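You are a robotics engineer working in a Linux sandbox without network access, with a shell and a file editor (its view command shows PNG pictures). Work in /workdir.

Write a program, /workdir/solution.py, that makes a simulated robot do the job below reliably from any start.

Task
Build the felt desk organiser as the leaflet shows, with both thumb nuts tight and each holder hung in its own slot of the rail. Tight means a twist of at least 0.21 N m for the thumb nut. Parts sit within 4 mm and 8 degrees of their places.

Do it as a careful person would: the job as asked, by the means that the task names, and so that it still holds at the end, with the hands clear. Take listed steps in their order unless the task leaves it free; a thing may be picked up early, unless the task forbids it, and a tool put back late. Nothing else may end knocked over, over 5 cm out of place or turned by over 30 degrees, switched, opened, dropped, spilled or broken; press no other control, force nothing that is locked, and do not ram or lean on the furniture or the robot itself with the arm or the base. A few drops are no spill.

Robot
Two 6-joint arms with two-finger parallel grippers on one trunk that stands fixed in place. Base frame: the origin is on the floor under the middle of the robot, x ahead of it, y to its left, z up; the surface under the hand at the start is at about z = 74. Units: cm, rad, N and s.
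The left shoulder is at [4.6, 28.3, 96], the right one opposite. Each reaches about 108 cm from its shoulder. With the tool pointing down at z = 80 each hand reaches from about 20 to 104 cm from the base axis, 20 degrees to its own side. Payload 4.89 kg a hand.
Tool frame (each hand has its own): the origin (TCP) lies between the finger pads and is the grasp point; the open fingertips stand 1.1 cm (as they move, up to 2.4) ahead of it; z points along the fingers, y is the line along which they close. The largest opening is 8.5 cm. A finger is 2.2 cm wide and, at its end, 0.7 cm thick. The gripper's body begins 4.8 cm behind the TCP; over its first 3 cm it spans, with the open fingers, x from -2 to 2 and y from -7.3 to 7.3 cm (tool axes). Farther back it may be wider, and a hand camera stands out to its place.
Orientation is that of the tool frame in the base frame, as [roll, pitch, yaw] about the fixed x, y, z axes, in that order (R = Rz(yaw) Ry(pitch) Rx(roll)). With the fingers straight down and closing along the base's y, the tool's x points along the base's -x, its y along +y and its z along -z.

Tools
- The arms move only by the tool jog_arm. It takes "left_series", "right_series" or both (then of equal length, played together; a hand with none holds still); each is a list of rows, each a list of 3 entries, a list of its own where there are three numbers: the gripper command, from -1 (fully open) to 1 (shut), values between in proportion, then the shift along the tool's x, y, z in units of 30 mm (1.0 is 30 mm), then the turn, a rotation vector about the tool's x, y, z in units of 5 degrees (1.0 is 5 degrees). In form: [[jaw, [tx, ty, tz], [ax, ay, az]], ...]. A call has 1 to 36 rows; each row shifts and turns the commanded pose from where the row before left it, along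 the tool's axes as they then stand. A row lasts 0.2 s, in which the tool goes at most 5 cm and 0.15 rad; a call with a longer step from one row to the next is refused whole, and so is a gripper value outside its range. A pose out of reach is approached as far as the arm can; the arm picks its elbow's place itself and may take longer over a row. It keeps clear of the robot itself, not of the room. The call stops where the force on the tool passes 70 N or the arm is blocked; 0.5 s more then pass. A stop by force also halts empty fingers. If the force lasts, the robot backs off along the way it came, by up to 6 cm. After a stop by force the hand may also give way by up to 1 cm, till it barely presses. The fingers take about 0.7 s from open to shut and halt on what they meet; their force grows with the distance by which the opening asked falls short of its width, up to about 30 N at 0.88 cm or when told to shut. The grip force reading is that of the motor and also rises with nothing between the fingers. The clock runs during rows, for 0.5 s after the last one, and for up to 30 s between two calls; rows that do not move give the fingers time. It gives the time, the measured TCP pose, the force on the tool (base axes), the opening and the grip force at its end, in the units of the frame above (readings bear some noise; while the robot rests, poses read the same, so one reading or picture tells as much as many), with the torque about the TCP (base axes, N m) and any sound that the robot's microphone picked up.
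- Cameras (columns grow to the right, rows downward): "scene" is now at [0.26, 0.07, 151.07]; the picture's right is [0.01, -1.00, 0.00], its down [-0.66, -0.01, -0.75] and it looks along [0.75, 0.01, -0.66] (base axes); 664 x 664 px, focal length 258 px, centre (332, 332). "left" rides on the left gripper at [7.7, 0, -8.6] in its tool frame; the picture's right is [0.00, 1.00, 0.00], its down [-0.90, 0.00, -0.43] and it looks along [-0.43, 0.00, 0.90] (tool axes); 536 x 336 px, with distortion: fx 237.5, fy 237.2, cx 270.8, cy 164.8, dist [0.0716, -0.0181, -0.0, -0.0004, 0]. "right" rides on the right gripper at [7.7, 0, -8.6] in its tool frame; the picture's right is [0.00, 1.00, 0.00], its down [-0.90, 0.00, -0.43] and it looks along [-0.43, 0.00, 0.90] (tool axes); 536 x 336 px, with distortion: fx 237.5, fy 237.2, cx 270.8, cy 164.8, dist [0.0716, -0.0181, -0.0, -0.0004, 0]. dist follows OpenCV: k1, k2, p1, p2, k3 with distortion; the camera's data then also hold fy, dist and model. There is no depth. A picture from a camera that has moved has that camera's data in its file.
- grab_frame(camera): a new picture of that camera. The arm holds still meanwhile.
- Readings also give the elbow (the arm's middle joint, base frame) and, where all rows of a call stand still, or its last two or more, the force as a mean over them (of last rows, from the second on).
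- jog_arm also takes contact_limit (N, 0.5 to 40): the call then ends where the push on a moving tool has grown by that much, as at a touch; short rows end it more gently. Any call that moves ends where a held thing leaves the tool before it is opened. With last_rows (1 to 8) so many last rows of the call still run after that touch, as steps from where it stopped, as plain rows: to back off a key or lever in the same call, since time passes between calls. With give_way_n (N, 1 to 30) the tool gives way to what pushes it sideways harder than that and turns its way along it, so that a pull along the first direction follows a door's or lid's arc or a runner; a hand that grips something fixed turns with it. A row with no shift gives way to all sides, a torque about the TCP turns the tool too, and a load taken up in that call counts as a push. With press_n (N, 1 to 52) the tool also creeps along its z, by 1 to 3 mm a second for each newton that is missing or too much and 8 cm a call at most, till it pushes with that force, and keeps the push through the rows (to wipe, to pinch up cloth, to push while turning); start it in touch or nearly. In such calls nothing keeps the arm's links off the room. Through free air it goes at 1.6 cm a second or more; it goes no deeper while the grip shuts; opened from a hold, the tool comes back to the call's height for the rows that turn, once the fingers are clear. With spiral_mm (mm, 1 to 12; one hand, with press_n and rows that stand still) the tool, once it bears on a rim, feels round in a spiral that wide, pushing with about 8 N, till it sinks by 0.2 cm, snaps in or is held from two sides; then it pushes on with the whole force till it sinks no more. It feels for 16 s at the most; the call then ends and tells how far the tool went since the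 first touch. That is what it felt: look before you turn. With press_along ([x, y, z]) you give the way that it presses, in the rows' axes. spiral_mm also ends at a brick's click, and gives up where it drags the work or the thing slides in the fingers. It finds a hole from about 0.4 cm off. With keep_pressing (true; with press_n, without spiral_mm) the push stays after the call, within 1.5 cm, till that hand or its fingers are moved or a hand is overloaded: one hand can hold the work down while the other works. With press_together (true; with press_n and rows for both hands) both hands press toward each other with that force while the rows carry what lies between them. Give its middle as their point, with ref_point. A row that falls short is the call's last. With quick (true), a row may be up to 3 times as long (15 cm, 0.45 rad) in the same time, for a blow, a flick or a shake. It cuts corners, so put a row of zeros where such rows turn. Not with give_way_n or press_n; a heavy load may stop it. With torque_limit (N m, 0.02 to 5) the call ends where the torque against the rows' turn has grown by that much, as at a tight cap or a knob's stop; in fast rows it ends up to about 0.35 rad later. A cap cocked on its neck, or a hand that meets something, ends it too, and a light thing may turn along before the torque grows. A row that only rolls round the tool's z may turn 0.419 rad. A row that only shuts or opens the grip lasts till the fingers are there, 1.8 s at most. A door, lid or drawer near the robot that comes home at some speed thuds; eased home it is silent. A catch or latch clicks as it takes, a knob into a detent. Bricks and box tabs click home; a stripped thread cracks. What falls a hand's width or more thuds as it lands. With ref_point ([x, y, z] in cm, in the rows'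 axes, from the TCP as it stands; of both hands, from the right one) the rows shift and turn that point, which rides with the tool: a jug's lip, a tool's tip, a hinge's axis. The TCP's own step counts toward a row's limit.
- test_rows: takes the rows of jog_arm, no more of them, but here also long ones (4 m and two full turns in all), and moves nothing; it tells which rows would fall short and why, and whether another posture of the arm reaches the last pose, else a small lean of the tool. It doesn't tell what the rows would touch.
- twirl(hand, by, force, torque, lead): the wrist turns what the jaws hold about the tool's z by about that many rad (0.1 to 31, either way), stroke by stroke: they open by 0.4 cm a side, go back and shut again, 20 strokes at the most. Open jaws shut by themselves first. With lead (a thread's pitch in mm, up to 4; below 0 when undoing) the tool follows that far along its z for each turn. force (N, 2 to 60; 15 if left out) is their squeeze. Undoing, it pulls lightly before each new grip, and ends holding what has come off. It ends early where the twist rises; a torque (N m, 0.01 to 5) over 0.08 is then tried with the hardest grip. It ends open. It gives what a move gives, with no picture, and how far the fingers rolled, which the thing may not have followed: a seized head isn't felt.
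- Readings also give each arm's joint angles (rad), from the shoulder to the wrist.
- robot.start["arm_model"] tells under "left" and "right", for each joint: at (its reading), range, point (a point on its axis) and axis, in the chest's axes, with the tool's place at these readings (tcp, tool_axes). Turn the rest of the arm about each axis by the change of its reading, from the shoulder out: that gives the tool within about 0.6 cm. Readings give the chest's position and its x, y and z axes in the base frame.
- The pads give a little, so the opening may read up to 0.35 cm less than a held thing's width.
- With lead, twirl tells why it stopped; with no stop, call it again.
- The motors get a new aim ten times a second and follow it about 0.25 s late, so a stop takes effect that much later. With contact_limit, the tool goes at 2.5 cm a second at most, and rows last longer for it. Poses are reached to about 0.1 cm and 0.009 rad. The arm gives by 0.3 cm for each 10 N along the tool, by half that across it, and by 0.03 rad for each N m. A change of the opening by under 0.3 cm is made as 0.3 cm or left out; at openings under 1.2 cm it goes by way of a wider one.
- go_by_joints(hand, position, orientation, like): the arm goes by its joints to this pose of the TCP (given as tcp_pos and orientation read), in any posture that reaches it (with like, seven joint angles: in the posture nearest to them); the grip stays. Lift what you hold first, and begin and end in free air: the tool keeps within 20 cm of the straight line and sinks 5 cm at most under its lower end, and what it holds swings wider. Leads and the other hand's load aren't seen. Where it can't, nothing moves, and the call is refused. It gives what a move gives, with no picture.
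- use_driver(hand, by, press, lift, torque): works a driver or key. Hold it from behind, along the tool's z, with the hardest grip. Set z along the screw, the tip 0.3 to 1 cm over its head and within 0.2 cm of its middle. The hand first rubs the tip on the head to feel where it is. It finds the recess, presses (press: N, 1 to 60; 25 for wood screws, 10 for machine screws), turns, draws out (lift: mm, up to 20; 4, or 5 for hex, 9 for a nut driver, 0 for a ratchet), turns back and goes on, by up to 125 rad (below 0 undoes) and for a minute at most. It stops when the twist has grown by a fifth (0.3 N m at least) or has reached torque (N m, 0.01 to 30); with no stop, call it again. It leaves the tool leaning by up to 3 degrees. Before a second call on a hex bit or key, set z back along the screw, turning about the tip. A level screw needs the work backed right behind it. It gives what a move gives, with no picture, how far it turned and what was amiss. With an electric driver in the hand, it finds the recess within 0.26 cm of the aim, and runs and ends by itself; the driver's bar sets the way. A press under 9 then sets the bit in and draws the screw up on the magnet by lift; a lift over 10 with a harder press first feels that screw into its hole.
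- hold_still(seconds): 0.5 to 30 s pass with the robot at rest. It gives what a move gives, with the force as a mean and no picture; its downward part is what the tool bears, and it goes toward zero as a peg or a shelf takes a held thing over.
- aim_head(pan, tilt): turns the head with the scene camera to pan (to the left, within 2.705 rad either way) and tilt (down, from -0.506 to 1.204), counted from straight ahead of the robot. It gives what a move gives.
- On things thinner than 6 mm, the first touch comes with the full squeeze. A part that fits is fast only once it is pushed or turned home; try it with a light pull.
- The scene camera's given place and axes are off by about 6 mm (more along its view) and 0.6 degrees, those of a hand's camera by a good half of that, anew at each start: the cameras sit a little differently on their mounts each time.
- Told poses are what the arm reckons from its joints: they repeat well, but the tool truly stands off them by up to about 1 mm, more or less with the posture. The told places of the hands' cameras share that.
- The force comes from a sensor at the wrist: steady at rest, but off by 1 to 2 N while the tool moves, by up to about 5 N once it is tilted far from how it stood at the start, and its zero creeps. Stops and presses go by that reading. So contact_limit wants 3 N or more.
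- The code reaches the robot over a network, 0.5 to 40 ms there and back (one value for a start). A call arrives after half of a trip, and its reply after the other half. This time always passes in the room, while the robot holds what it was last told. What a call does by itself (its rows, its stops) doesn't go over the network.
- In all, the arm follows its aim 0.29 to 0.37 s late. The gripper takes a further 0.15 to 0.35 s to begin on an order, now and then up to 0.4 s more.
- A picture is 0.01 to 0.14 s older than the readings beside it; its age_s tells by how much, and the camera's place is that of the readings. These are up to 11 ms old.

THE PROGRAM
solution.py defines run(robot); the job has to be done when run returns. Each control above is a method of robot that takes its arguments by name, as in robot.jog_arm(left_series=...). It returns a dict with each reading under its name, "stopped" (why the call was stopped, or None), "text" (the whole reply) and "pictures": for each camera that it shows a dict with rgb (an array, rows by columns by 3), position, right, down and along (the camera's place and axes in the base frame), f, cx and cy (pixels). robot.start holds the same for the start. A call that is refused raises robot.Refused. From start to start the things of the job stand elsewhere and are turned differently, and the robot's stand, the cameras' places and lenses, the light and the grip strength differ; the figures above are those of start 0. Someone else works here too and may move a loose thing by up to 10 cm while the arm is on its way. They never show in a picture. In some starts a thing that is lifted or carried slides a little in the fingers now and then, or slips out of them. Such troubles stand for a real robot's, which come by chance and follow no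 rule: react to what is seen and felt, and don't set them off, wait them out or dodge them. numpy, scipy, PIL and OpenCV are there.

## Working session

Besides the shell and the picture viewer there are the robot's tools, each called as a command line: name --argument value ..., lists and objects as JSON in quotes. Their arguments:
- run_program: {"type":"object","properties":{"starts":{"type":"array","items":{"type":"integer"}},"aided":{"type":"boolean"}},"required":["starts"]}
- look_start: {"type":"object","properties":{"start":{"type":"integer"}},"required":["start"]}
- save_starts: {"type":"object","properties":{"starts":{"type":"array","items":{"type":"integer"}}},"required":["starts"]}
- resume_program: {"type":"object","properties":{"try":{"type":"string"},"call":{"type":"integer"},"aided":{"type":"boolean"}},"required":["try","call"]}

Start 0 reads:
clock: 0.0
left_tcp_pos: [60.6, 22.91, 105.97]
left_orientation: [3.14, -0.002, 3.14]
left_ft_force: [0.0, 0.0, 0.0]
left_moment: [0.0, 0.0, 0.0]
left_opening: 8.53
left_grip_force: 0.0
left_joint angles: [0.103, 0.185, 0.0, 1.58, 1.763, 1.573, 0.103]
left_elbow: [13.7, 40.5, 137.8]
right_tcp_pos: [66.34, -26.79, 105.65]
right_orientation: [-3.141, 0.0, 3.14]
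right_ft_force: [0.0, 0.0, 0.0]
right_moment: [0.0, 0.0, 0.0]
right_opening: 8.53
right_grip_force: 0.1
right_joint angles: [0.03, 0.291, 0.0, 1.456, 1.745, 1.571, 0.031]
right_elbow: [18.22, -40.89, 136.72]
chest position: [-0.0, 0.0, 96.01]
chest axes: [[1.0, -0.0004, 0.0], [0.0004, 1.0, 0.0], [0.0, 0.0, 1.0]]
head pan, tilt: [0.009, 0.719]
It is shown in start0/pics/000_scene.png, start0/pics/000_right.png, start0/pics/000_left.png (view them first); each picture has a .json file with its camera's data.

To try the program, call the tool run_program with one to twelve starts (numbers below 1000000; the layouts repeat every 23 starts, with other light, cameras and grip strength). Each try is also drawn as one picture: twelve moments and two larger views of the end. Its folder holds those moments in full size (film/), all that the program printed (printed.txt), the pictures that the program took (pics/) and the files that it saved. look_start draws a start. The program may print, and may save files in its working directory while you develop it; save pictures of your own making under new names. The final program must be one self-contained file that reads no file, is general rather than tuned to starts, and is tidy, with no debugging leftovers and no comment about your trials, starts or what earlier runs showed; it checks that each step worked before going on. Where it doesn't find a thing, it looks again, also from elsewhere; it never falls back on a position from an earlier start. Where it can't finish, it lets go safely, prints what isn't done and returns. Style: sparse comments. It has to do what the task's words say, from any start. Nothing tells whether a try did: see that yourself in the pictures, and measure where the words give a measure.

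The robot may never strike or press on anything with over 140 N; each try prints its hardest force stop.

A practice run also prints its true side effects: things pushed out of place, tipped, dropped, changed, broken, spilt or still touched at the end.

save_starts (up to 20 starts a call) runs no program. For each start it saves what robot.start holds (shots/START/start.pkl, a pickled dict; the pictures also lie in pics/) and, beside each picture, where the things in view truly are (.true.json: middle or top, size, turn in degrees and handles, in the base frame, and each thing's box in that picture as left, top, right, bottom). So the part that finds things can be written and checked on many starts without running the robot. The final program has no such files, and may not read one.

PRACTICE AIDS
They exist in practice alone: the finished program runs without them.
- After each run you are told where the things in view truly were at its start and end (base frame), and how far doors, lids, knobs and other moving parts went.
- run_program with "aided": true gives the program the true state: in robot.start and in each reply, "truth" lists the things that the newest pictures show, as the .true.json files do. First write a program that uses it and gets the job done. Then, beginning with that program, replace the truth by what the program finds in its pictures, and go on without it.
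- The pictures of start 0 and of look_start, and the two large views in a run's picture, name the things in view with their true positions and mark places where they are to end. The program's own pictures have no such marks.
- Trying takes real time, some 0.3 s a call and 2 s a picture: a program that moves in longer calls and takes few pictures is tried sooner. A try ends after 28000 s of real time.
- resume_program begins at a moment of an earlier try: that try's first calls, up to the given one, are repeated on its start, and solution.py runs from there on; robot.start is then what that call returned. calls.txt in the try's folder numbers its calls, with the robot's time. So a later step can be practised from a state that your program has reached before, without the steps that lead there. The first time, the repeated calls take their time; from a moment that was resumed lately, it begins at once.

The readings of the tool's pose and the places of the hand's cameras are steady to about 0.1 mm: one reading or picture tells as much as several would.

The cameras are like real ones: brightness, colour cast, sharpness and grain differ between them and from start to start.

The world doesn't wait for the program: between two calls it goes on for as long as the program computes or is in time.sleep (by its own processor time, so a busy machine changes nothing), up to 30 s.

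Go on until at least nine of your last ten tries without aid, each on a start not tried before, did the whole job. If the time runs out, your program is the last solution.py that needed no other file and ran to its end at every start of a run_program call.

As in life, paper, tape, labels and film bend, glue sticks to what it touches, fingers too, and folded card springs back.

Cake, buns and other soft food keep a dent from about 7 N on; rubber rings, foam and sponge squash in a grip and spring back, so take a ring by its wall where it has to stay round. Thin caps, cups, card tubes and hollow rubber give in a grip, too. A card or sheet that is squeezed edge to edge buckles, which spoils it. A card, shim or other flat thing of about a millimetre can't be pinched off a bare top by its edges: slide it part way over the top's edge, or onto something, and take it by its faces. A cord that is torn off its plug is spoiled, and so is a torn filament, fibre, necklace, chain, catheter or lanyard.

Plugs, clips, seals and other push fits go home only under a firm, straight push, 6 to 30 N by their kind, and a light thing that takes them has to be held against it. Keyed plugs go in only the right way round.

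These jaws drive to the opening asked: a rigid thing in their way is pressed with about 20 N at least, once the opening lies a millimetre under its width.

```bash
cd /workdir; ls -laR . | head -50; for f in start0/pics/*.json; do echo $f; cat $f; echo; done; nproc; free -g; python3 -c "import cv2, numpy, scipy; print(cv2.__version__, numpy.__version__, scipy.__version__)"
```

```text
.:
total 16
drwxr-xr-x  4 agent agent 4096 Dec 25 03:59 .
drwxr-xr-x 22 root  root  4096 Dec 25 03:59 ..
drwxr-xr-x  2 agent agent 4096 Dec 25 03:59 pics
drwxr-xr-x  3 agent agent 4096 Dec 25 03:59 start0

./pics:
total 8
drwxr-xr-x 2 agent agent 4096 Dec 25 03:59 .
drwxr-xr-x 4 agent agent 4096 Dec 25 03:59 ..

./start0:
total 12
drwxr-xr-x 3 agent agent 4096 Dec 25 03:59 .
drwxr-xr-x 4 agent agent 4096 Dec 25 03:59 ..
drwxr-xr-x 2 agent agent 4096 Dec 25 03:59 pics

./start0/pics:
total 1128
drwxr-xr-x 2 agent agent   4096 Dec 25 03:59 .
drwxr-xr-x 3 agent agent   4096 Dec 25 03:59 ..
-rw-r--r-- 1 agent agent    269 Jan  1  1970 000_left.json
-rw-r--r-- 1 agent agent 218422 Jan  1  1970 000_left.png
-rw-r--r-- 1 agent agent    272 Jan  1  1970 000_right.json
-rw-r--r-- 1 agent agent 273883 Jan  1  1970 000_right.png
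-rw-r--r-- 1 agent agent    191 Jan  1  1970 000_scene.json
-rw-r--r-- 1 agent agent 636765 Jan  1  1970 000_scene.png
start0/pics/000_left.json
{"position": [52.95, 22.94, 114.61], "right": [0.0022, 1.0, 0.002], "down": [0.9038, -0.0029, 0.4278], "along": [0.4278, 0.0009, -0.9038], "f": 237.5, "cx": 270.8, "cy": 164.8, "fy": 237.2, "dist": [0.0716, -0.0181, -0.0, -0.0004, 0], "model": "radial", "age_s": 0.025}
start0/pics/000_right.json
{"position": [58.7, -26.78, 114.27], "right": [0.0026, 1.0, -0.0001], "down": [0.9032, -0.0023, 0.4294], "along": [0.4294, -0.0012, -0.9032], "f": 237.5, "cx": 270.8, "cy": 164.8, "fy": 237.2, "dist": [0.0716, -0.0181, -0.0, -0.0004, 0], "model": "radial", "age_s": 0.049}
start0/pics/000_scene.json
{"position": [0.26, 0.07, 151.07], "right": [0.0081, -1.0, 0.0], "down": [-0.6588, -0.0053, -0.7523], "along": [0.7523, 0.0061, -0.6588], "f": 257.7, "cx": 332.0, "cy": 332.0, "age_s": 0.036}
2
               total        used        free      shared  buff/cache   available
Mem:               3           0           3           0           0           3
Swap:              0           0           0
4.12.0 2.3.5 1.16.1
```

View /workdir/start0/pics/000_scene.png

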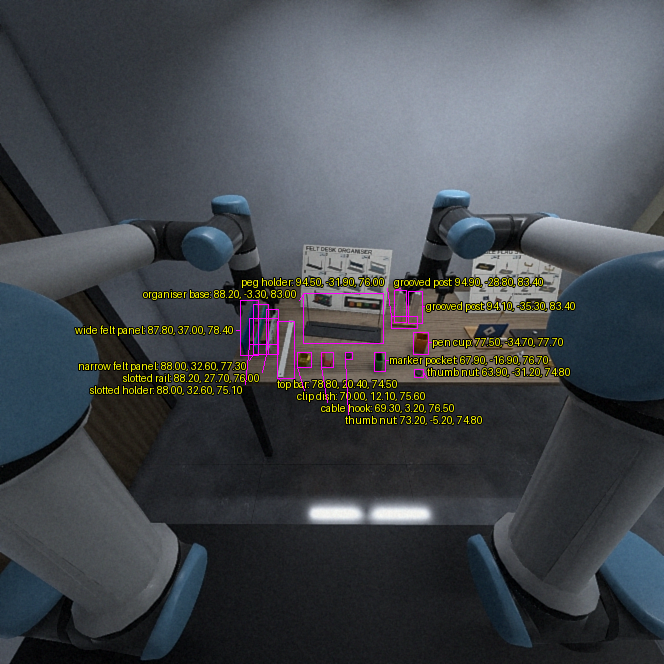

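View /workdir/start0/pics/000_right.png

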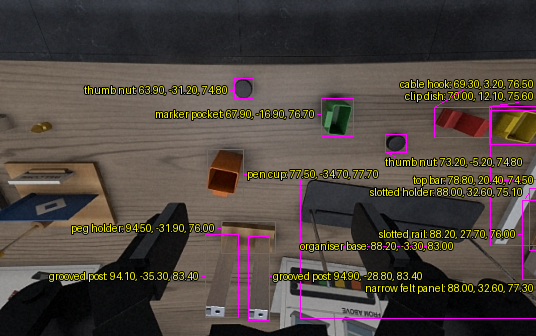

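View /workdir/start0/pics/000_left.png

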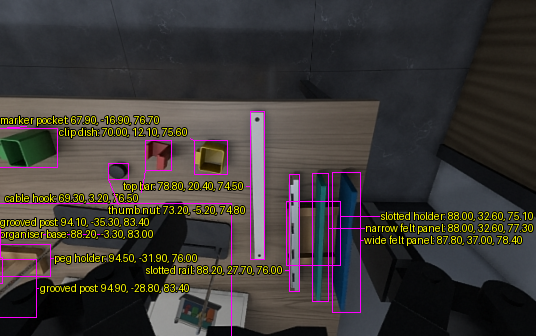

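save_starts --starts '[0,1,2,3,4,5,6,7,8,9,10,11]'

```text
shots/0: start.pkl, pics/000_scene.true.json, pics/000_right.true.json, pics/000_left.true.json
shots/1: start.pkl, pics/000_scene.true.json, pics/000_right.true.json, pics/000_left.true.json
shots/2: start.pkl, pics/000_scene.true.json, pics/000_right.true.json, pics/000_left.true.json
shots/3: start.pkl, pics/000_scene.true.json, pics/000_right.true.json, pics/000_left.true.json
shots/4: start.pkl, pics/000_scene.true.json, pics/000_right.true.json, pics/000_left.true.json
shots/5: start.pkl, pics/000_scene.true.json, pics/000_right.true.json, pics/000_left.true.json
shots/6: start.pkl, pics/000_scene.true.json, pics/000_right.true.json, pics/000_left.true.json
shots/7: start.pkl, pics/000_scene.true.json, pics/000_right.true.json, pics/000_left.true.json
shots/8: start.pkl, pics/000_scene.true.json, pics/000_right.true.json, pics/000_left.true.json
shots/9: start.pkl, pics/000_scene.true.json, pics/000_right.true.json, pics/000_left.true.json
shots/10: start.pkl, pics/000_scene.true.json, pics/000_right.true.json, pics/000_left.true.json
shots/11: start.pkl, pics/000_scene.true.json, pics/000_right.true.json, pics/000_left.true.json
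```

```bash
cd /workdir; ls -R shots/0; cat shots/0/pics/000_scene.true.json; echo; python3 -c "
import pickle
d=pickle.load(open('shots/0/start.pkl','rb'))
for k,v in d.items():
    if k=='pictures':
        for c,p in v.items():
            print(c,{a:(b if a!='rgb' else b.shape) for a,b in p.items()})
    else: print(k,':',v)
"
```

```text
shots/0:
pics
start.pkl

shots/0/pics:
000_left.json
000_left.png
000_left.true.json
000_right.json
000_right.png
000_right.true.json
000_scene.json
000_scene.png
000_scene.true.json
{"time_s": 0.0, "things": [{"name": "organiser base", "centre": [88.2, -3.3, 83.0], "size": [34.5, 10.0, 18.1], "yaw": -99.0, "tilt": 0, "foot_top_z": [74.0, 92.1], "box": [303, 293, 383, 343]}, {"name": "grooved post", "centre": [94.9, -28.8, 83.4], "size": [2.8, 2.2, 15.3], "yaw": -97.0, "tilt": 0, "foot_top_z": [75.8, 91.1], "box": [394, 290, 406, 322]}, {"name": "grooved post", "centre": [94.1, -35.3, 83.4], "size": [2.8, 2.2, 15.3], "yaw": -97.0, "tilt": 0, "foot_top_z": [75.8, 91.1], "box": [408, 291, 422, 323]}, {"name": "wide felt panel", "centre": [87.8, 37.0, 78.4], "size": [28.8, 0.9, 7.2], "yaw": 3.0, "tilt": 0, "foot_top_z": [74.8, 82.0], "box": [240, 300, 258, 355]}, {"name": "narrow felt panel", "centre": [88.0, 32.6, 77.3], "size": [28.8, 0.9, 5.0], "yaw": 3.0, "tilt": 0, "foot_top_z": [74.8, 79.8], "box": [253, 304, 268, 354]}, {"name": "slotted rail", "centre": [88.2, 27.7, 76.0], "size": [28.8, 1.7, 2.4], "yaw": 3.0, "tilt": 0, "foot_top_z": [74.8, 77.2], "box": [266, 309, 278, 354]}, {"name": "top bar", "centre": [78.8, 20.4, 74.5], "size": [33.4, 2.2, 1.0], "yaw": 0.0, "tilt": 0, "foot_top_z": [74.0, 75.0], "box": [277, 321, 294, 378]}, {"name": "pen cup", "centre": [77.5, -34.7, 77.7], "size": [4.6, 4.9, 7.5], "yaw": -103.0, "tilt":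 0, "foot_top_z": [74.0, 81.5], "box": [413, 332, 428, 354]}, {"name": "clip dish", "centre": [70.0, 12.1, 75.6], "size": [4.6, 4.7, 3.2], "yaw": 168.0, "tilt": 0, "foot_top_z": [74.0, 77.2], "box": [297, 352, 311, 367]}, {"name": "marker pocket", "centre": [67.9, -16.9, 76.7], "size": [4.6, 3.5, 5.5], "yaw": 174.0, "tilt": 0, "foot_top_z": [74.0, 79.5], "box": [374, 352, 385, 371]}, {"name": "cable hook", "centre": [69.3, 3.2, 76.5], "size": [2.8, 4.1, 5.0], "yaw": -14.0, "tilt": 0, "foot_top_z": [74.0, 79.0], "box": [321, 352, 333, 367]}, {"name": "thumb nut", "centre": [63.9, -31.2, 74.8], "size": [2.8, 2.8, 1.6], "yaw": 176.0, "tilt": 0, "foot_top_z": [74.0, 75.6], "box": [414, 369, 423, 377]}, {"name": "thumb nut", "centre": [73.2, -5.2, 74.8], "size": [2.8, 2.8, 1.6], "yaw": 82.0, "tilt": 0, "foot_top_z": [74.0, 75.6], "box": [345, 352, 352, 359]}, {"name": "peg holder", "centre": [94.5, -31.9, 76.0], "size": [11.0, 6.0, 4.1], "yaw": -97.0, "tilt": 0, "foot_top_z": [74.0, 78.1], "box": [391, 316, 417, 328]}, {"name": "slotted holder", "centre": [88.0, 32.6, 75.1], "size": [12.4, 15.0, 2.2], "yaw": -87.0, "tilt": 0, "foot_top_z": [74.0, 76.2], "box": [249, 318, 278, 344]}]}
stopped : None
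text : clock: 0.0
left_tcp_pos: [60.6, 22.91, 105.97]
left_orientation: [3.14, -0.002, 3.14]
left_ft_force: [0.0, 0.0, 0.0]
left_moment: [0.0, 0.0, 0.0]
left_opening: 8.53
left_grip_force: 0.0
left_joint angles: [0.103, 0.185, 0.0, 1.58, 1.763, 1.573, 0.103]
left_elbow: [13.7, 40.5, 137.8]
right_tcp_pos: [66.34, -26.79, 105.65]
right_orientation: [-3.141, 0.0, 3.14]
right_ft_force: [0.0, 0.0, 0.0]
right_moment: [0.0, 0.0, 0.0]
right_opening: 8.53
right_grip_force: 0.1
right_joint angles: [0.03, 0.291, 0.0, 1.456, 1.745, 1.571, 0.031]
right_elbow: [18.22, -40.89, 136.72]
chest position: [-0.0, 0.0, 96.01]
chest axes: [[1.0, -0.0004, 0.0], [0.0004, 1.0, 0.0], [0.0, 0.0, 1.0]]
head pan, tilt: [0.009, 0.719]
clock : 0.0
left_tcp_pos : [60.6, 22.91, 105.97]
left_orientation : [3.14, -0.002, 3.14]
left_ft_force : [0.0, 0.0, 0.0]
left_moment : [0.0, 0.0, 0.0]
left_opening : 8.53
left_grip_force : 0.0
left_joint angles : [0.103, 0.185, 0.0, 1.58, 1.763, 1.573, 0.103]
left_elbow : [13.7, 40.5, 137.8]
right_tcp_pos : [66.34, -26.79, 105.65]
right_orientation : [-3.141, 0.0, 3.14]
right_ft_force : [0.0, 0.0, 0.0]
right_moment : [0.0, 0.0, 0.0]
right_opening : 8.53
right_grip_force : 0.1
right_joint angles : [0.03, 0.291, 0.0, 1.456, 1.745, 1.571, 0.031]
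right_elbow : [18.22, -40.89, 136.72]
chest position : [-0.0, 0.0, 96.01]
chest axes : [[1.0, -0.0004, 0.0], [0.0004, 1.0, 0.0], [0.0, 0.0, 1.0]]
head pan, tilt : [0.009, 0.719]
scene {'position': array([2.6000e-01, 7.0000e-02, 1.5107e+02]), 'right': array([ 0.0081, -1.    ,  0.    ]), 'down': array([-0.6588, -0.0053, -0.7523]), 'along': array([ 0.7523,  0.0061, -0.6588]), 'f': 257.7, 'cx': 332.0, 'cy': 332.0, 'age_s': 0.036, 'rgb': (664, 664, 3)}
right {'position': array([ 58.7 , -26.78, 114.27]), 'right': array([ 2.6e-03,  1.0e+00, -1.0e-04]), 'down': array([ 0.9032, -0.0023,  0.4294]), 'along': array([ 0.4294, -0.0012, -0.9032]), 'f': 237.5, 'cx': 270.8, 'cy': 164.8, 'fy': 237.2, 'dist': array([ 0.0716, -0.0181, -0.    , -0.0004,  0.    ]), 'model': 'radial', 'age_s': 0.049, 'rgb': (336, 536, 3)}
left {'position': array([ 52.95,  22.94, 114.61]), 'right': array([0.0022, 1.    , 0.002 ]), 'down': array([ 0.9038, -0.0029,  0.4278]), 'along': array([ 4.278e-01,  9.000e-04, -9.038e-01]), 'f': 237.5, 'cx': 270.8, 'cy': 164.8, 'fy': 237.2, 'dist': array([ 0.0716, -0.0181, -0.    , -0.0004,  0.    ]), 'model': 'radial', 'age_s': 0.025, 'rgb': (336, 536, 3)}
arm_model : {'left': {'at': [0.1028, 0.18535, 0.0, 1.58005, 1.76313, 1.57289, 0.1021], 'range': [[-2.96706, 2.96706], [-1.65806, 1.95477], [0.0, 0.0], [0.03491, 2.86234], [-1.15192, 4.76475], [-2.96706, 2.96706], [-3.05433, 3.05433]], 'point': [[6.0, 42.0, 0.0], [4.59, 28.27, 0.0], [4.59, 28.27, 0.0], [13.72, 40.5, 41.77], [51.98, 36.56, 34.19], [50.68, 23.92, 34.19], [60.61, 22.92, 24.17]], 'axis': [[0.0, 0.0, -1.0], [0.1026, 0.9947, 0.0], [0.0, 0.0, 0.0], [0.1026, 0.9947, 0.0], [-0.1026, -0.9947, 0.0], [0.9947, -0.1026, -0.0022], [0.002, -0.0022, 1.0]], 'slides': [False, False, False, False, False, False, False], 'tcp':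 [60.58, 22.95, 9.96], 'tool_axes': [[-1.0, 0.0006, 0.002], [0.0006, 1.0, 0.0022], [-0.002, 0.0022, -1.0]]}, 'right': {'at': [0.03019, 0.29112, 0.0, 1.45508, 1.74603, 1.57062, 0.03124], 'range': [[-2.96706, 2.96706], [-1.65806, 1.95477], [0.0, 0.0], [0.03491, 2.86234], [-1.15192, 4.76475], [-2.96706, 2.96706], [-3.05433, 3.05433]], 'point': [[6.0, -42.0, 0.0], [5.58, -28.21, 0.0], [5.58, -28.21, 0.0], [18.17, -40.93, 40.71], [56.75, -39.77, 33.88], [56.37, -27.08, 33.88], [66.36, -26.77, 23.87]], 'axis': [[0.0, 0.0, 1.0], [-0.0301, 0.9995, 0.0], [0.0, 0.0, 0.0], [-0.0301, 0.9995, 0.0], [0.0301, -0.9995, 0.0], [-0.9995, -0.0301, 0.0001], [-0.0001, 0.0002, -1.0]], 'slides': [False, False, False, False, False, False, False], 'tcp': [66.36, -26.77, 9.67], 'tool_axes': [[-1.0, 0.0011, 0.0001], [0.0011, 1.0, 0.0002], [-0.0001, 0.0002, -1.0]]}}
```

save_starts --starts '[12,13,14,15,16,17,18,19,20,21,22]'

```text
shots/12: start.pkl, pics/000_scene.true.json, pics/000_right.true.json, pics/000_left.true.json
shots/13: start.pkl, pics/000_scene.true.json, pics/000_right.true.json, pics/000_left.true.json
shots/14: start.pkl, pics/000_scene.true.json, pics/000_right.true.json, pics/000_left.true.json
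shots/15: start.pkl, pics/000_scene.true.json, pics/000_right.true.json, pics/000_left.true.json
shots/16: start.pkl, pics/000_scene.true.json, pics/000_right.true.json, pics/000_left.true.json
shots/17: start.pkl, pics/000_scene.true.json, pics/000_right.true.json, pics/000_left.true.json
shots/18: start.pkl, pics/000_scene.true.json, pics/000_right.true.json, pics/000_left.true.json
shots/19: start.pkl, pics/000_scene.true.json, pics/000_right.true.json, pics/000_left.true.json
shots/20: start.pkl, pics/000_scene.true.json, pics/000_right.true.json, pics/000_left.true.json
shots/21: start.pkl, pics/000_scene.true.json, pics/000_right.true.json, pics/000_left.true.json
shots/22: start.pkl, pics/000_scene.true.json, pics/000_right.true.json, pics/000_left.true.json
```

```bash
cd /workdir; mkdir -p tools view; cat > tools/lst.py <<'E'
import json,sys
for s in range(23):
    T={}
    d=json.load(open(f'shots/{s}/pics/000_scene.true.json'))['things']
    print('---',s,len(d))
    for t in d:
        print('  %-18s'%t['name'],t['centre'],t['size'],t['yaw'], t['foot_top_z'])
E
python3 tools/lst.py | head -100
python3 - <<'E'
from PIL import Image
im=Image.open('/workdir/shots/0/pics/000_scene.png').crop((220,220,580,400)).resize((1440,720),Image.LANCZOS); im.save('/workdir/view/a.png')
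E
```

```text
--- 0 15
  organiser base     [88.2, -3.3, 83.0] [34.5, 10.0, 18.1] -99.0 [74.0, 92.1]
  grooved post       [94.9, -28.8, 83.4] [2.8, 2.2, 15.3] -97.0 [75.8, 91.1]
  grooved post       [94.1, -35.3, 83.4] [2.8, 2.2, 15.3] -97.0 [75.8, 91.1]
  wide felt panel    [87.8, 37.0, 78.4] [28.8, 0.9, 7.2] 3.0 [74.8, 82.0]
  narrow felt panel  [88.0, 32.6, 77.3] [28.8, 0.9, 5.0] 3.0 [74.8, 79.8]
  slotted rail       [88.2, 27.7, 76.0] [28.8, 1.7, 2.4] 3.0 [74.8, 77.2]
  top bar            [78.8, 20.4, 74.5] [33.4, 2.2, 1.0] 0.0 [74.0, 75.0]
  pen cup            [77.5, -34.7, 77.7] [4.6, 4.9, 7.5] -103.0 [74.0, 81.5]
  clip dish          [70.0, 12.1, 75.6] [4.6, 4.7, 3.2] 168.0 [74.0, 77.2]
  marker pocket      [67.9, -16.9, 76.7] [4.6, 3.5, 5.5] 174.0 [74.0, 79.5]
  cable hook         [69.3, 3.2, 76.5] [2.8, 4.1, 5.0] -14.0 [74.0, 79.0]
  thumb nut          [63.9, -31.2, 74.8] [2.8, 2.8, 1.6] 176.0 [74.0, 75.6]
  thumb nut          [73.2, -5.2, 74.8] [2.8, 2.8, 1.6] 82.0 [74.0, 75.6]
  peg holder         [94.5, -31.9, 76.0] [11.0, 6.0, 4.1] -97.0 [74.0, 78.1]
  slotted holder     [88.0, 32.6, 75.1] [12.4, 15.0, 2.2] -87.0 [74.0, 76.2]
--- 1 14
  organiser base     [92.2, -5.6, 83.0] [34.5, 10.0, 18.1] 106.0 [74.0, 92.1]
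  grooved post       [91.6, -33.7, 83.4] [2.8, 2.2, 15.3] -99.0 [75.8, 91.1]
  grooved post       [90.5, -40.1, 83.4] [2.8, 2.2, 15.3] -99.0 [75.8, 91.1]
  wide felt panel    [85.4, 29.7, 78.4] [28.8, 0.9, 7.2] 3.0 [74.8, 82.0]
  narrow felt panel  [85.7, 25.2, 77.3] [28.8, 0.9, 5.0] 3.0 [74.8, 79.8]
  slotted rail       [86.0, 20.3, 76.0] [28.8, 1.7, 2.4] 3.0 [74.8, 77.2]
  top bar            [87.0, 15.3, 74.5] [33.4, 2.2, 1.0] 0.0 [74.0, 75.0]
  pen cup            [79.4, -35.2, 77.7] [4.6, 4.9, 7.5] 104.0 [74.0, 81.5]
  clip dish          [70.7, -3.0, 75.6] [4.6, 4.7, 3.2] -39.0 [74.0, 77.2]
  marker pocket      [78.3, -6.2, 76.7] [4.6, 3.5, 5.5] -162.0 [74.0, 79.5]
  cable hook         [77.0, -19.2, 76.5] [2.8, 4.1, 5.0] 72.0 [74.0, 79.0]
  thumb nut          [72.7, -41.3, 74.8] [2.8, 2.8, 1.6] -24.0 [74.0, 75.6]
  thumb nut          [77.2, -27.3, 74.8] [2.8, 2.8, 1.6] -47.0 [74.0, 75.6]
  peg holder         [91.1, -36.7, 76.0] [11.0, 6.0, 4.1] -99.0 [74.0, 78.1]
--- 2 14
  organiser base     [92.8, -13.9, 83.0] [34.5, 10.0, 18.1] 84.0 [74.0, 92.1]
  grooved post       [97.9, -38.7, 83.4] [2.8, 2.2, 15.3] -84.0 [75.8, 91.1]
  grooved post       [98.7, -45.1, 83.4] [2.8, 2.2, 15.3] -84.0 [75.8, 91.1]
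  wide felt panel    [82.1, 23.6, 78.4] [28.8, 0.9, 7.2] 0.0 [74.8, 82.0]
  narrow felt panel  [82.1, 19.1, 77.3] [28.8, 0.9, 5.0] 0.0 [74.8, 79.8]
  slotted rail       [82.1, 14.2, 76.0] [28.8, 1.7, 2.4] 0.0 [74.8, 77.2]
  top bar            [81.4, 9.0, 74.5] [33.4, 2.2, 1.0] -2.0 [74.0, 75.0]
  pen cup            [78.4, -27.5, 77.7] [4.6, 4.9, 7.5] 100.0 [74.0, 81.5]
  clip dish          [68.6, -33.8, 75.6] [4.6, 4.7, 3.2] -41.0 [74.0, 77.2]
  marker pocket      [76.3, -14.0, 76.7] [4.6, 3.5, 5.5] -173.0 [74.0, 79.5]
  cable hook         [77.6, -35.6, 76.5] [2.8, 4.1, 5.0] -4.0 [74.0, 79.0]
  thumb nut          [69.3, -44.6, 74.8] [2.8, 2.8, 1.6] -7.0 [74.0, 75.6]
  thumb nut          [76.7, -45.0, 74.8] [2.8, 2.8, 1.6] 33.0 [74.0, 75.6]
  slotted holder     [82.1, 19.1, 75.1] [12.4, 15.0, 2.2] -90.0 [74.0, 76.2]
--- 3 16
  organiser base     [87.5, -2.3, 83.0] [34.5, 10.0, 18.1] -89.0 [74.0, 92.1]
  grooved post       [95.3, -28.1, 83.4] [2.8, 2.2, 15.3] -89.0 [75.8, 91.1]
  grooved post       [95.4, -34.6, 83.4] [2.8, 2.2, 15.3] -89.0 [75.8, 91.1]
  wide felt panel    [90.4, 35.6, 78.4] [28.8, 0.9, 7.2] 0.0 [74.8, 82.0]
  narrow felt panel  [90.3, 31.1, 77.3] [28.8, 0.9, 5.0] 0.0 [74.8, 79.8]
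  slotted rail       [102.0, 26.2, 75.8] [28.8, 1.7, 2.4] 0.0 [74.0, 77.6]
  top bar            [84.6, 21.3, 74.5] [33.4, 2.2, 1.0] 0.0 [74.0, 75.0]
  pen cup            [77.2, 6.2, 77.7] [4.6, 4.9, 7.5] -9.0 [74.0, 81.5]
  clip dish          [65.5, 6.2, 75.6] [4.6, 4.7, 3.2] -74.0 [74.0, 77.2]
  marker pocket      [75.1, -15.1, 76.7] [4.6, 3.5, 5.5] 52.0 [74.0, 79.5]
  cable hook         [74.7, -8.0, 76.5] [2.8, 4.1, 5.0] -88.0 [74.0, 79.0]
  thumb nut          [68.6, -24.1, 74.8] [2.8, 2.8, 1.6] -177.0 [74.0, 75.6]
  thumb nut          [91.9, -42.6, 74.8] [2.8, 2.8, 1.6] -5.0 [74.0, 75.6]
  slotted holder     [90.3, 31.1, 75.1] [12.4, 15.0, 2.2] -90.0 [74.0, 76.2]
  peg holder         [95.3, -31.2, 76.0] [11.0, 6.0, 4.1] -89.0 [74.0, 78.1]
  spear finial       [70.5, -64.5, 75.5] [1.4, 1.4, 3.1] 180.0 [74.0, 77.1]
--- 4 14
  organiser base     [95.5, -5.5, 83.0] [34.5, 10.0, 18.1] -78.0 [74.0, 92.1]
  grooved post       [91.2, -31.0, 83.4] [2.8, 2.2, 15.3] -78.0 [75.8, 91.1]
  grooved post       [92.6, -37.3, 83.4] [2.8, 2.2, 15.3] -78.0 [75.8, 91.1]
  wide felt panel    [87.8, 31.3, 78.4] [28.8, 0.9, 7.2] -1.0 [74.8, 82.0]
  narrow felt panel  [87.7, 26.8, 77.3] [28.8, 0.9, 5.0] -1.0 [74.8, 79.8]
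  slotted rail       [87.6, 21.9, 76.0] [28.8, 1.7, 2.4] -1.0 [74.8, 77.2]
  top bar            [87.6, 16.1, 74.5] [33.4, 2.2, 1.0] -1.0 [74.0, 75.0]
  pen cup            [74.8, -5.4, 77.7] [4.6, 4.9, 7.5] -114.0 [74.0, 81.5]
  clip dish          [79.8, 9.3, 75.6] [4.6, 4.7, 3.2] -45.0 [74.0, 77.2]
  marker pocket      [72.8, 8.8, 76.7] [4.6, 3.5, 5.5] -91.0 [74.0, 79.5]
  cable hook         [82.6, -8.7, 76.5] [2.8, 4.1, 5.0] -167.0 [74.0, 79.0]
  thumb nut          [80.9, -40.1, 74.8] [2.8, 2.8, 1.6] -32.0 [74.0, 75.6]
  thumb nut          [75.5, -25.0, 74.8] [2.8, 2.8, 1.6] 4.0 [74.0, 75.6]
  slotted holder     [87.7, 26.8, 75.1] [12.4, 15.0, 2.2] -91.0 [74.0, 76.2]
--- 5 15
  organiser base     [80.9, -12.9, 83.0] [34.5, 10.0, 18.1] -78.0 [74.0, 92.1]
  grooved post       [87.5, -35.4, 83.4] [2.8, 2.2, 15.3] -90.0 [75.8, 91.1]
  grooved post       [87.5, -41.9, 83.4] [2.8, 2.2, 15.3] -90.0 [75.8, 91.1]
  wide felt panel    [84.2, 26.5, 78.4] [28.8, 0.9, 7.2] 8.0 [74.8, 82.0]
  narrow felt panel  [84.8, 22.1, 77.3] [28.8, 0.9, 5.0] 8.0 [74.8, 79.8]
  slotted rail       [85.5, 17.2, 76.0] [28.8, 1.7, 2.4] 8.0 [74.8, 77.2]
  top bar            [82.9, 9.1, 74.5] [33.4, 2.2, 1.0] -3.0 [74.0, 75.0]
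  pen cup            [99.2, -24.8, 77.7] [4.6, 4.9, 7.5] -174.0 [74.0, 81.5]
  clip dish          [66.1, -21.1, 75.6] [4.6, 4.7, 3.2] 35.0 [74.0, 77.2]
  marker pocket      [96.4, -15.1, 76.7] [4.6, 3.5, 5.5] -127.0 [74.0, 79.5]
  cable hook         [72.8, -37.1, 76.5] [2.8, 4.1, 5.0] 146.0 [74.0, 79.0]
  thumb nut          [78.4, -39.3, 74.8] [2.8, 2.8, 1.6] 10.0 [74.0, 75.6]
  thumb nut          [82.9, -51.2, 74.8] [2.8, 2.8, 1.6] 171.0 [74.0, 75.6]
  slotted holder     [84.8, 22.1, 75.1] [12.4, 15.0, 2.2] -82.0 [74.0, 76.2]
  peg holder         [87.5, -38.5, 76.0] [11.0, 6.0, 4.1] -90.0 [74.0, 78.1]
--- 6 15
  organiser base     [88.6, -0.7, 83.0] [34.5, 10.0, 18.1] -86.0 [74.0, 92.1]
  grooved post       [91.1, -27.8, 83.4] [2.8, 2.2, 15.3] -85.0 [75.8, 91.1]
  grooved post       [91.7, -34.3, 83.4] [2.8, 2.2, 15.3] -85.0 [75.8, 91.1]
  wide felt panel    [85.1, 35.6, 78.4] [28.8, 0.9, 7.2] 8.0 [74.8, 82.0]
  narrow felt panel  [85.8, 31.1, 77.3] [28.8, 0.9, 5.0] 8.0 [74.8, 79.8]Traceback (most recent call last):
  File "/workdir/tools/lst.py", line 7, in <module>
    print('  %-18s'%t['name'],t['centre'],t['size'],t['yaw'], t['foot_top_z'])
    ~~~~~^^^^^^^^^^^^^^^^^^^^^^^^^^^^^^^^^^^^^^^^^^^^^^^^^^^^^^^^^^^^^^^^^^^^^
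BrokenPipeError: [Errno 32] Broken pipe
```

View /workdir/view/a.png

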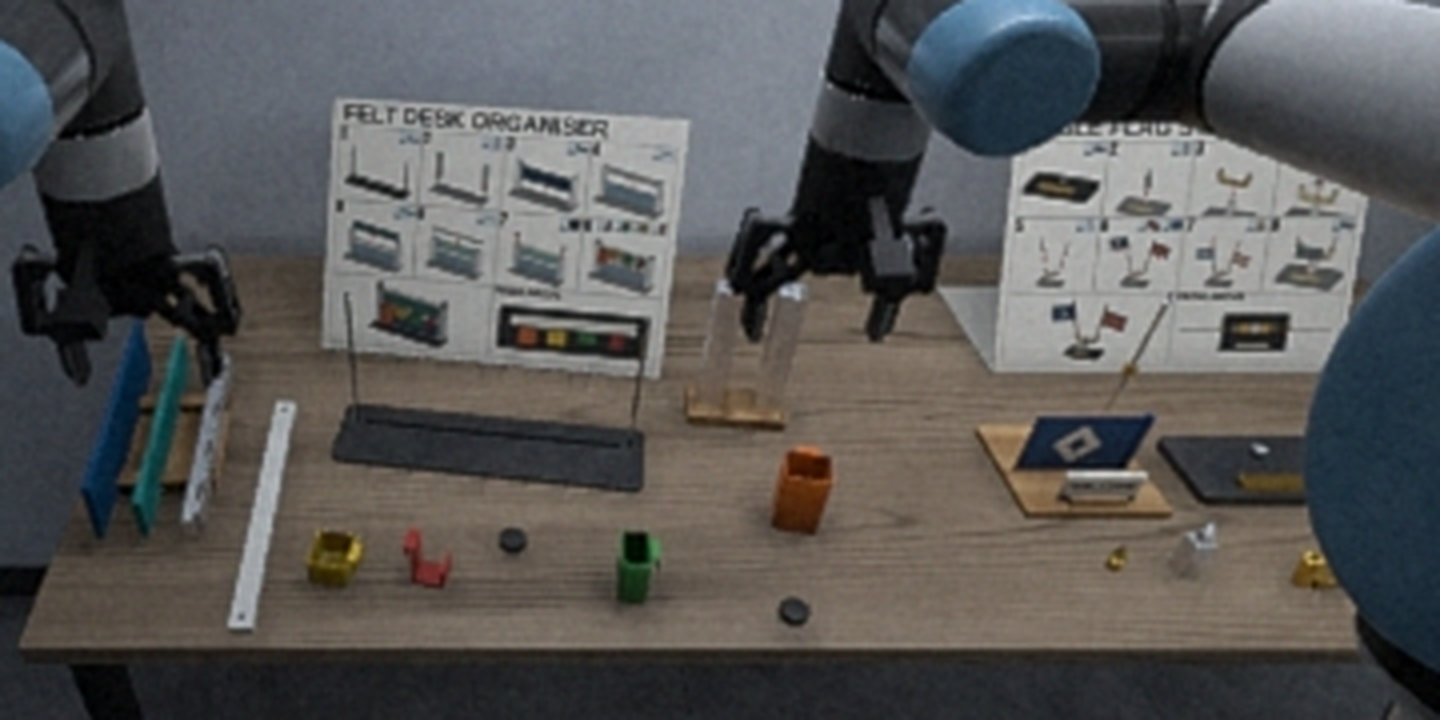

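```bash
cd /workdir; cat > tools/lst.py <<'E'
import json,sys
ab={'organiser base':'B','grooved post':'P','wide felt panel':'W','narrow felt panel':'N','slotted rail':'R','top bar':'T','pen cup':'cup','clip dish':'dish','marker pocket':'mark','cable hook':'hook','thumb nut':'nut','peg holder':'PH','slotted holder':'SH'}
for s in range(23):
    d=json.load(open(f'shots/{s}/pics/000_scene.true.json'))['things']
    print(s,' '.join('%s(%.0f,%.0f,%.0f%s)'%(ab.get(t['name'],t['name']),t['centre'][0],t['centre'][1],t['yaw'],'' if t['tilt']==0 else ' tilt%d'%t['tilt']) for t in d))
E
python3 tools/lst.py
python3 - <<'E'
from PIL import Image, ImageDraw
for k in range(2):
    M=Image.new('RGB',(3*640,4*340))
    for i in range(12):
        s=k*12+i
        if s>22: break
        im=Image.open(f'/workdir/shots/{s}/pics/000_scene.png').crop((172,230,492,400)).resize((640,340),Image.LANCZOS)
        ImageDraw.Draw(im).text((5,5),str(s),fill=(255,255,0))
        M.paste(im,((i%3)*640,(i//3)*340))
    M.save(f'/workdir/view/m{k}.png')
E
```

```text
0 B(88,-3,-99) P(95,-29,-97) P(94,-35,-97) W(88,37,3) N(88,33,3) R(88,28,3) T(79,20,0) cup(78,-35,-103) dish(70,12,168) mark(68,-17,174) hook(69,3,-14) nut(64,-31,176) nut(73,-5,82) PH(94,-32,-97) SH(88,33,-87)
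1 B(92,-6,106) P(92,-34,-99) P(90,-40,-99) W(85,30,3) N(86,25,3) R(86,20,3) T(87,15,0) cup(79,-35,104) dish(71,-3,-39) mark(78,-6,-162) hook(77,-19,72) nut(73,-41,-24) nut(77,-27,-47) PH(91,-37,-99)
2 B(93,-14,84) P(98,-39,-84) P(99,-45,-84) W(82,24,0) N(82,19,0) R(82,14,0) T(81,9,-2) cup(78,-28,100) dish(69,-34,-41) mark(76,-14,-173) hook(78,-36,-4) nut(69,-45,-7) nut(77,-45,33) SH(82,19,-90)
3 B(88,-2,-89) P(95,-28,-89) P(95,-35,-89) W(90,36,0) N(90,31,0) R(102,26,0 tilt2) T(85,21,0) cup(77,6,-9) dish(66,6,-74) mark(75,-15,52) hook(75,-8,-88) nut(69,-24,-177) nut(92,-43,-5) SH(90,31,-90) PH(95,-31,-89) spear finial(70,-64,180)
4 B(96,-6,-78) P(91,-31,-78) P(93,-37,-78) W(88,31,-1) N(88,27,-1) R(88,22,-1) T(88,16,-1) cup(75,-5,-114) dish(80,9,-45) mark(73,9,-91) hook(83,-9,-167) nut(81,-40,-32) nut(76,-25,4) SH(88,27,-91)
5 B(81,-13,-78) P(88,-35,-90) P(88,-42,-90) W(84,26,8) N(85,22,8) R(86,17,8) T(83,9,-3) cup(99,-25,-174) dish(66,-21,35) mark(96,-15,-127) hook(73,-37,146) nut(78,-39,10) nut(83,-51,171) SH(85,22,-82) PH(88,-38,-90)
6 B(89,-1,-86) P(91,-28,-85) P(92,-34,-85) W(85,36,8) N(86,31,8) R(86,26,8) T(82,20,0) cup(70,-5,143) dish(70,14,127) mark(77,-25,91) hook(75,3,28) nut(68,-17,-8) nut(78,-34,-171) SH(86,31,-82) PH(91,-31,-85)
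7 B(89,-1,-87) P(83,-30,-89) P(83,-36,-89) W(88,35,9) N(89,31,9) R(91,26,9) T(79,20,-1) cup(88,-47,-90) dish(65,13,-23) mark(74,-1,-138) hook(98,-29,-167) nut(77,-37,-88) nut(70,-16,164) PH(83,-33,-89) spear finial(70,-64,180) welcome sign(79,-66,-90)
8 B(95,-0,-91) P(88,-23,-89) P(88,-29,-89) W(79,36,-4) N(79,32,-4) R(79,27,-4) T(81,22,-1) cup(76,-3,63) dish(69,-18,-89) mark(78,-11,11) hook(82,5,57) nut(80,-24,94) nut(76,-36,-14) SH(79,32,-94) PH(88,-26,-89)
9 B(87,-6,76) P(96,-34,-69) P(98,-40,-69) W(83,30,4) N(83,26,4) R(84,21,4) T(87,15,0) cup(101,-22,-5) dish(70,-10,81) mark(71,4,3) hook(71,-29,71) nut(76,-43,-51) nut(81,-33,-144) SH(83,26,-86)
10 B(94,-8,65) P(90,-31,-88) P(90,-38,-88) W(86,31,-9) N(85,27,-9) R(83,17,-176) T(89,15,-175) cup(75,-31,131) dish(74,8,-91) mark(70,1,-174) hook(76,-11,37) nut(73,-21,-84) nut(88,-47,-143) PH(90,-34,-88) spear finial(76,-70,180) SH(85,27,-99)
11 B(101,-3,98) P(83,-28,-107) P(81,-35,-107) W(90,37,2) N(90,33,2) R(91,28,2) T(88,23,0) cup(82,6,-23) dish(73,9,-23) mark(82,-4,130) hook(76,-13,93) nut(90,-8,-85) nut(84,-11,-112) PH(82,-31,-107) SH(90,33,-88)
12 B(89,8,-88) P(75,-4,-95) P(74,-11,-95) W(83,47,4) N(83,42,4) R(83,37,4) T(66,13,90) cup(74,5,-19) dish(78,23,12) mark(74,13,93) hook(69,-18,6) nut(102,-13,62) nut(93,-20,-124) PH(75,-7,-95) SH(83,42,-86)
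13 B(92,-6,-88) P(94,-33,-93) P(93,-39,-93) W(85,31,2) N(85,27,2) R(85,22,2) T(80,16,-1) cup(82,-42,-19) dish(68,-1,-20) mark(79,-5,152) hook(78,-22,100) nut(65,-41,-101) nut(73,-28,37) SH(85,27,-88) PH(93,-36,-93)
14 B(91,-2,-93) P(86,-27,-104) P(85,-34,-104) W(81,35,1) N(81,30,1) R(81,26,1) T(80,21,1) cup(73,13,140) dish(80,2,90) mark(72,-25,6) hook(72,-6,-108) nut(96,-27,-81) nut(77,-34,-87) SH(81,30,-89)
15 B(88,-6,-86) P(94,-28,-92) P(94,-34,-92) W(89,32,0) N(89,27,0) R(89,22,0) T(90,15,1) cup(73,-40,90) dish(72,-2,-161) mark(74,-27,76) hook(101,-17,-52) nut(82,-35,-13) nut(74,-19,118) PH(94,-31,-92) SH(89,27,-90)
16 B(86,-10,92) P(86,-35,-57) P(90,-41,-57) W(86,25,3) N(86,21,3) R(86,16,3) T(82,10,0) cup(74,-42,61) dish(73,-12,91) mark(70,-2,19) hook(72,-22,-49) nut(82,-54,150) nut(66,-24,180) SH(86,21,-87) PH(88,-38,-57)
17 B(88,-11,-90) P(86,-39,-77) P(87,-45,-77) W(85,26,-4) N(84,22,-4) R(84,17,-4) T(85,11,3) cup(71,-20,52) dish(68,-5,106) mark(98,-4,-25) hook(79,-0,-102) nut(103,-48,-42) nut(70,-29,-17) SH(84,22,-94)
18 B(87,-10,-94) P(97,-37,-54) P(101,-42,-54) W(88,24,-3) N(88,20,-3) R(87,15,-3) T(82,10,0) cup(65,-14,-179) dish(69,-3,-81) mark(73,-15,-10) hook(66,-38,-104) nut(74,-22,90) nut(69,-21,134) SH(88,20,-93)
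19 B(94,-11,-90) P(94,-36,-66) P(97,-42,-66) W(77,26,9) N(78,22,9) R(79,17,9) T(83,10,1) cup(84,-55,-34) dish(68,-25,75) mark(70,-5,122) hook(72,-14,-126) nut(68,-36,-58) nut(66,-12,109) SH(78,22,-81)
20 B(91,-7,-96) P(85,-33,-51) P(89,-38,-51) W(87,30,-1) N(87,26,-1) R(87,21,-1) T(84,14,0) cup(71,-40,74) dish(78,2,-60) mark(66,-3,86) hook(74,-20,-179) nut(66,-20,-140) nut(79,-14,37) SH(87,26,-91)
21 B(94,-7,-73) P(76,-31,-82) P(76,-37,-82) W(86,29,-2) N(86,25,-2) R(77,32,2) T(82,15,0) cup(76,-21,116) dish(68,5,26) mark(77,-2,135) hook(93,-41,-82) nut(69,-22,-42) nut(79,-11,-171) SH(86,25,-92) PH(76,-34,-82)
22 B(94,-5,-90) P(86,-34,-97) P(85,-41,-97) W(90,31,-8) N(90,27,-8) R(89,22,-8) T(87,16,1) cup(81,-17,-31) dish(81,-6,159) mark(78,10,82) hook(72,-39,75) nut(75,-10,113) nut(76,-25,83) SH(90,27,-98)
```

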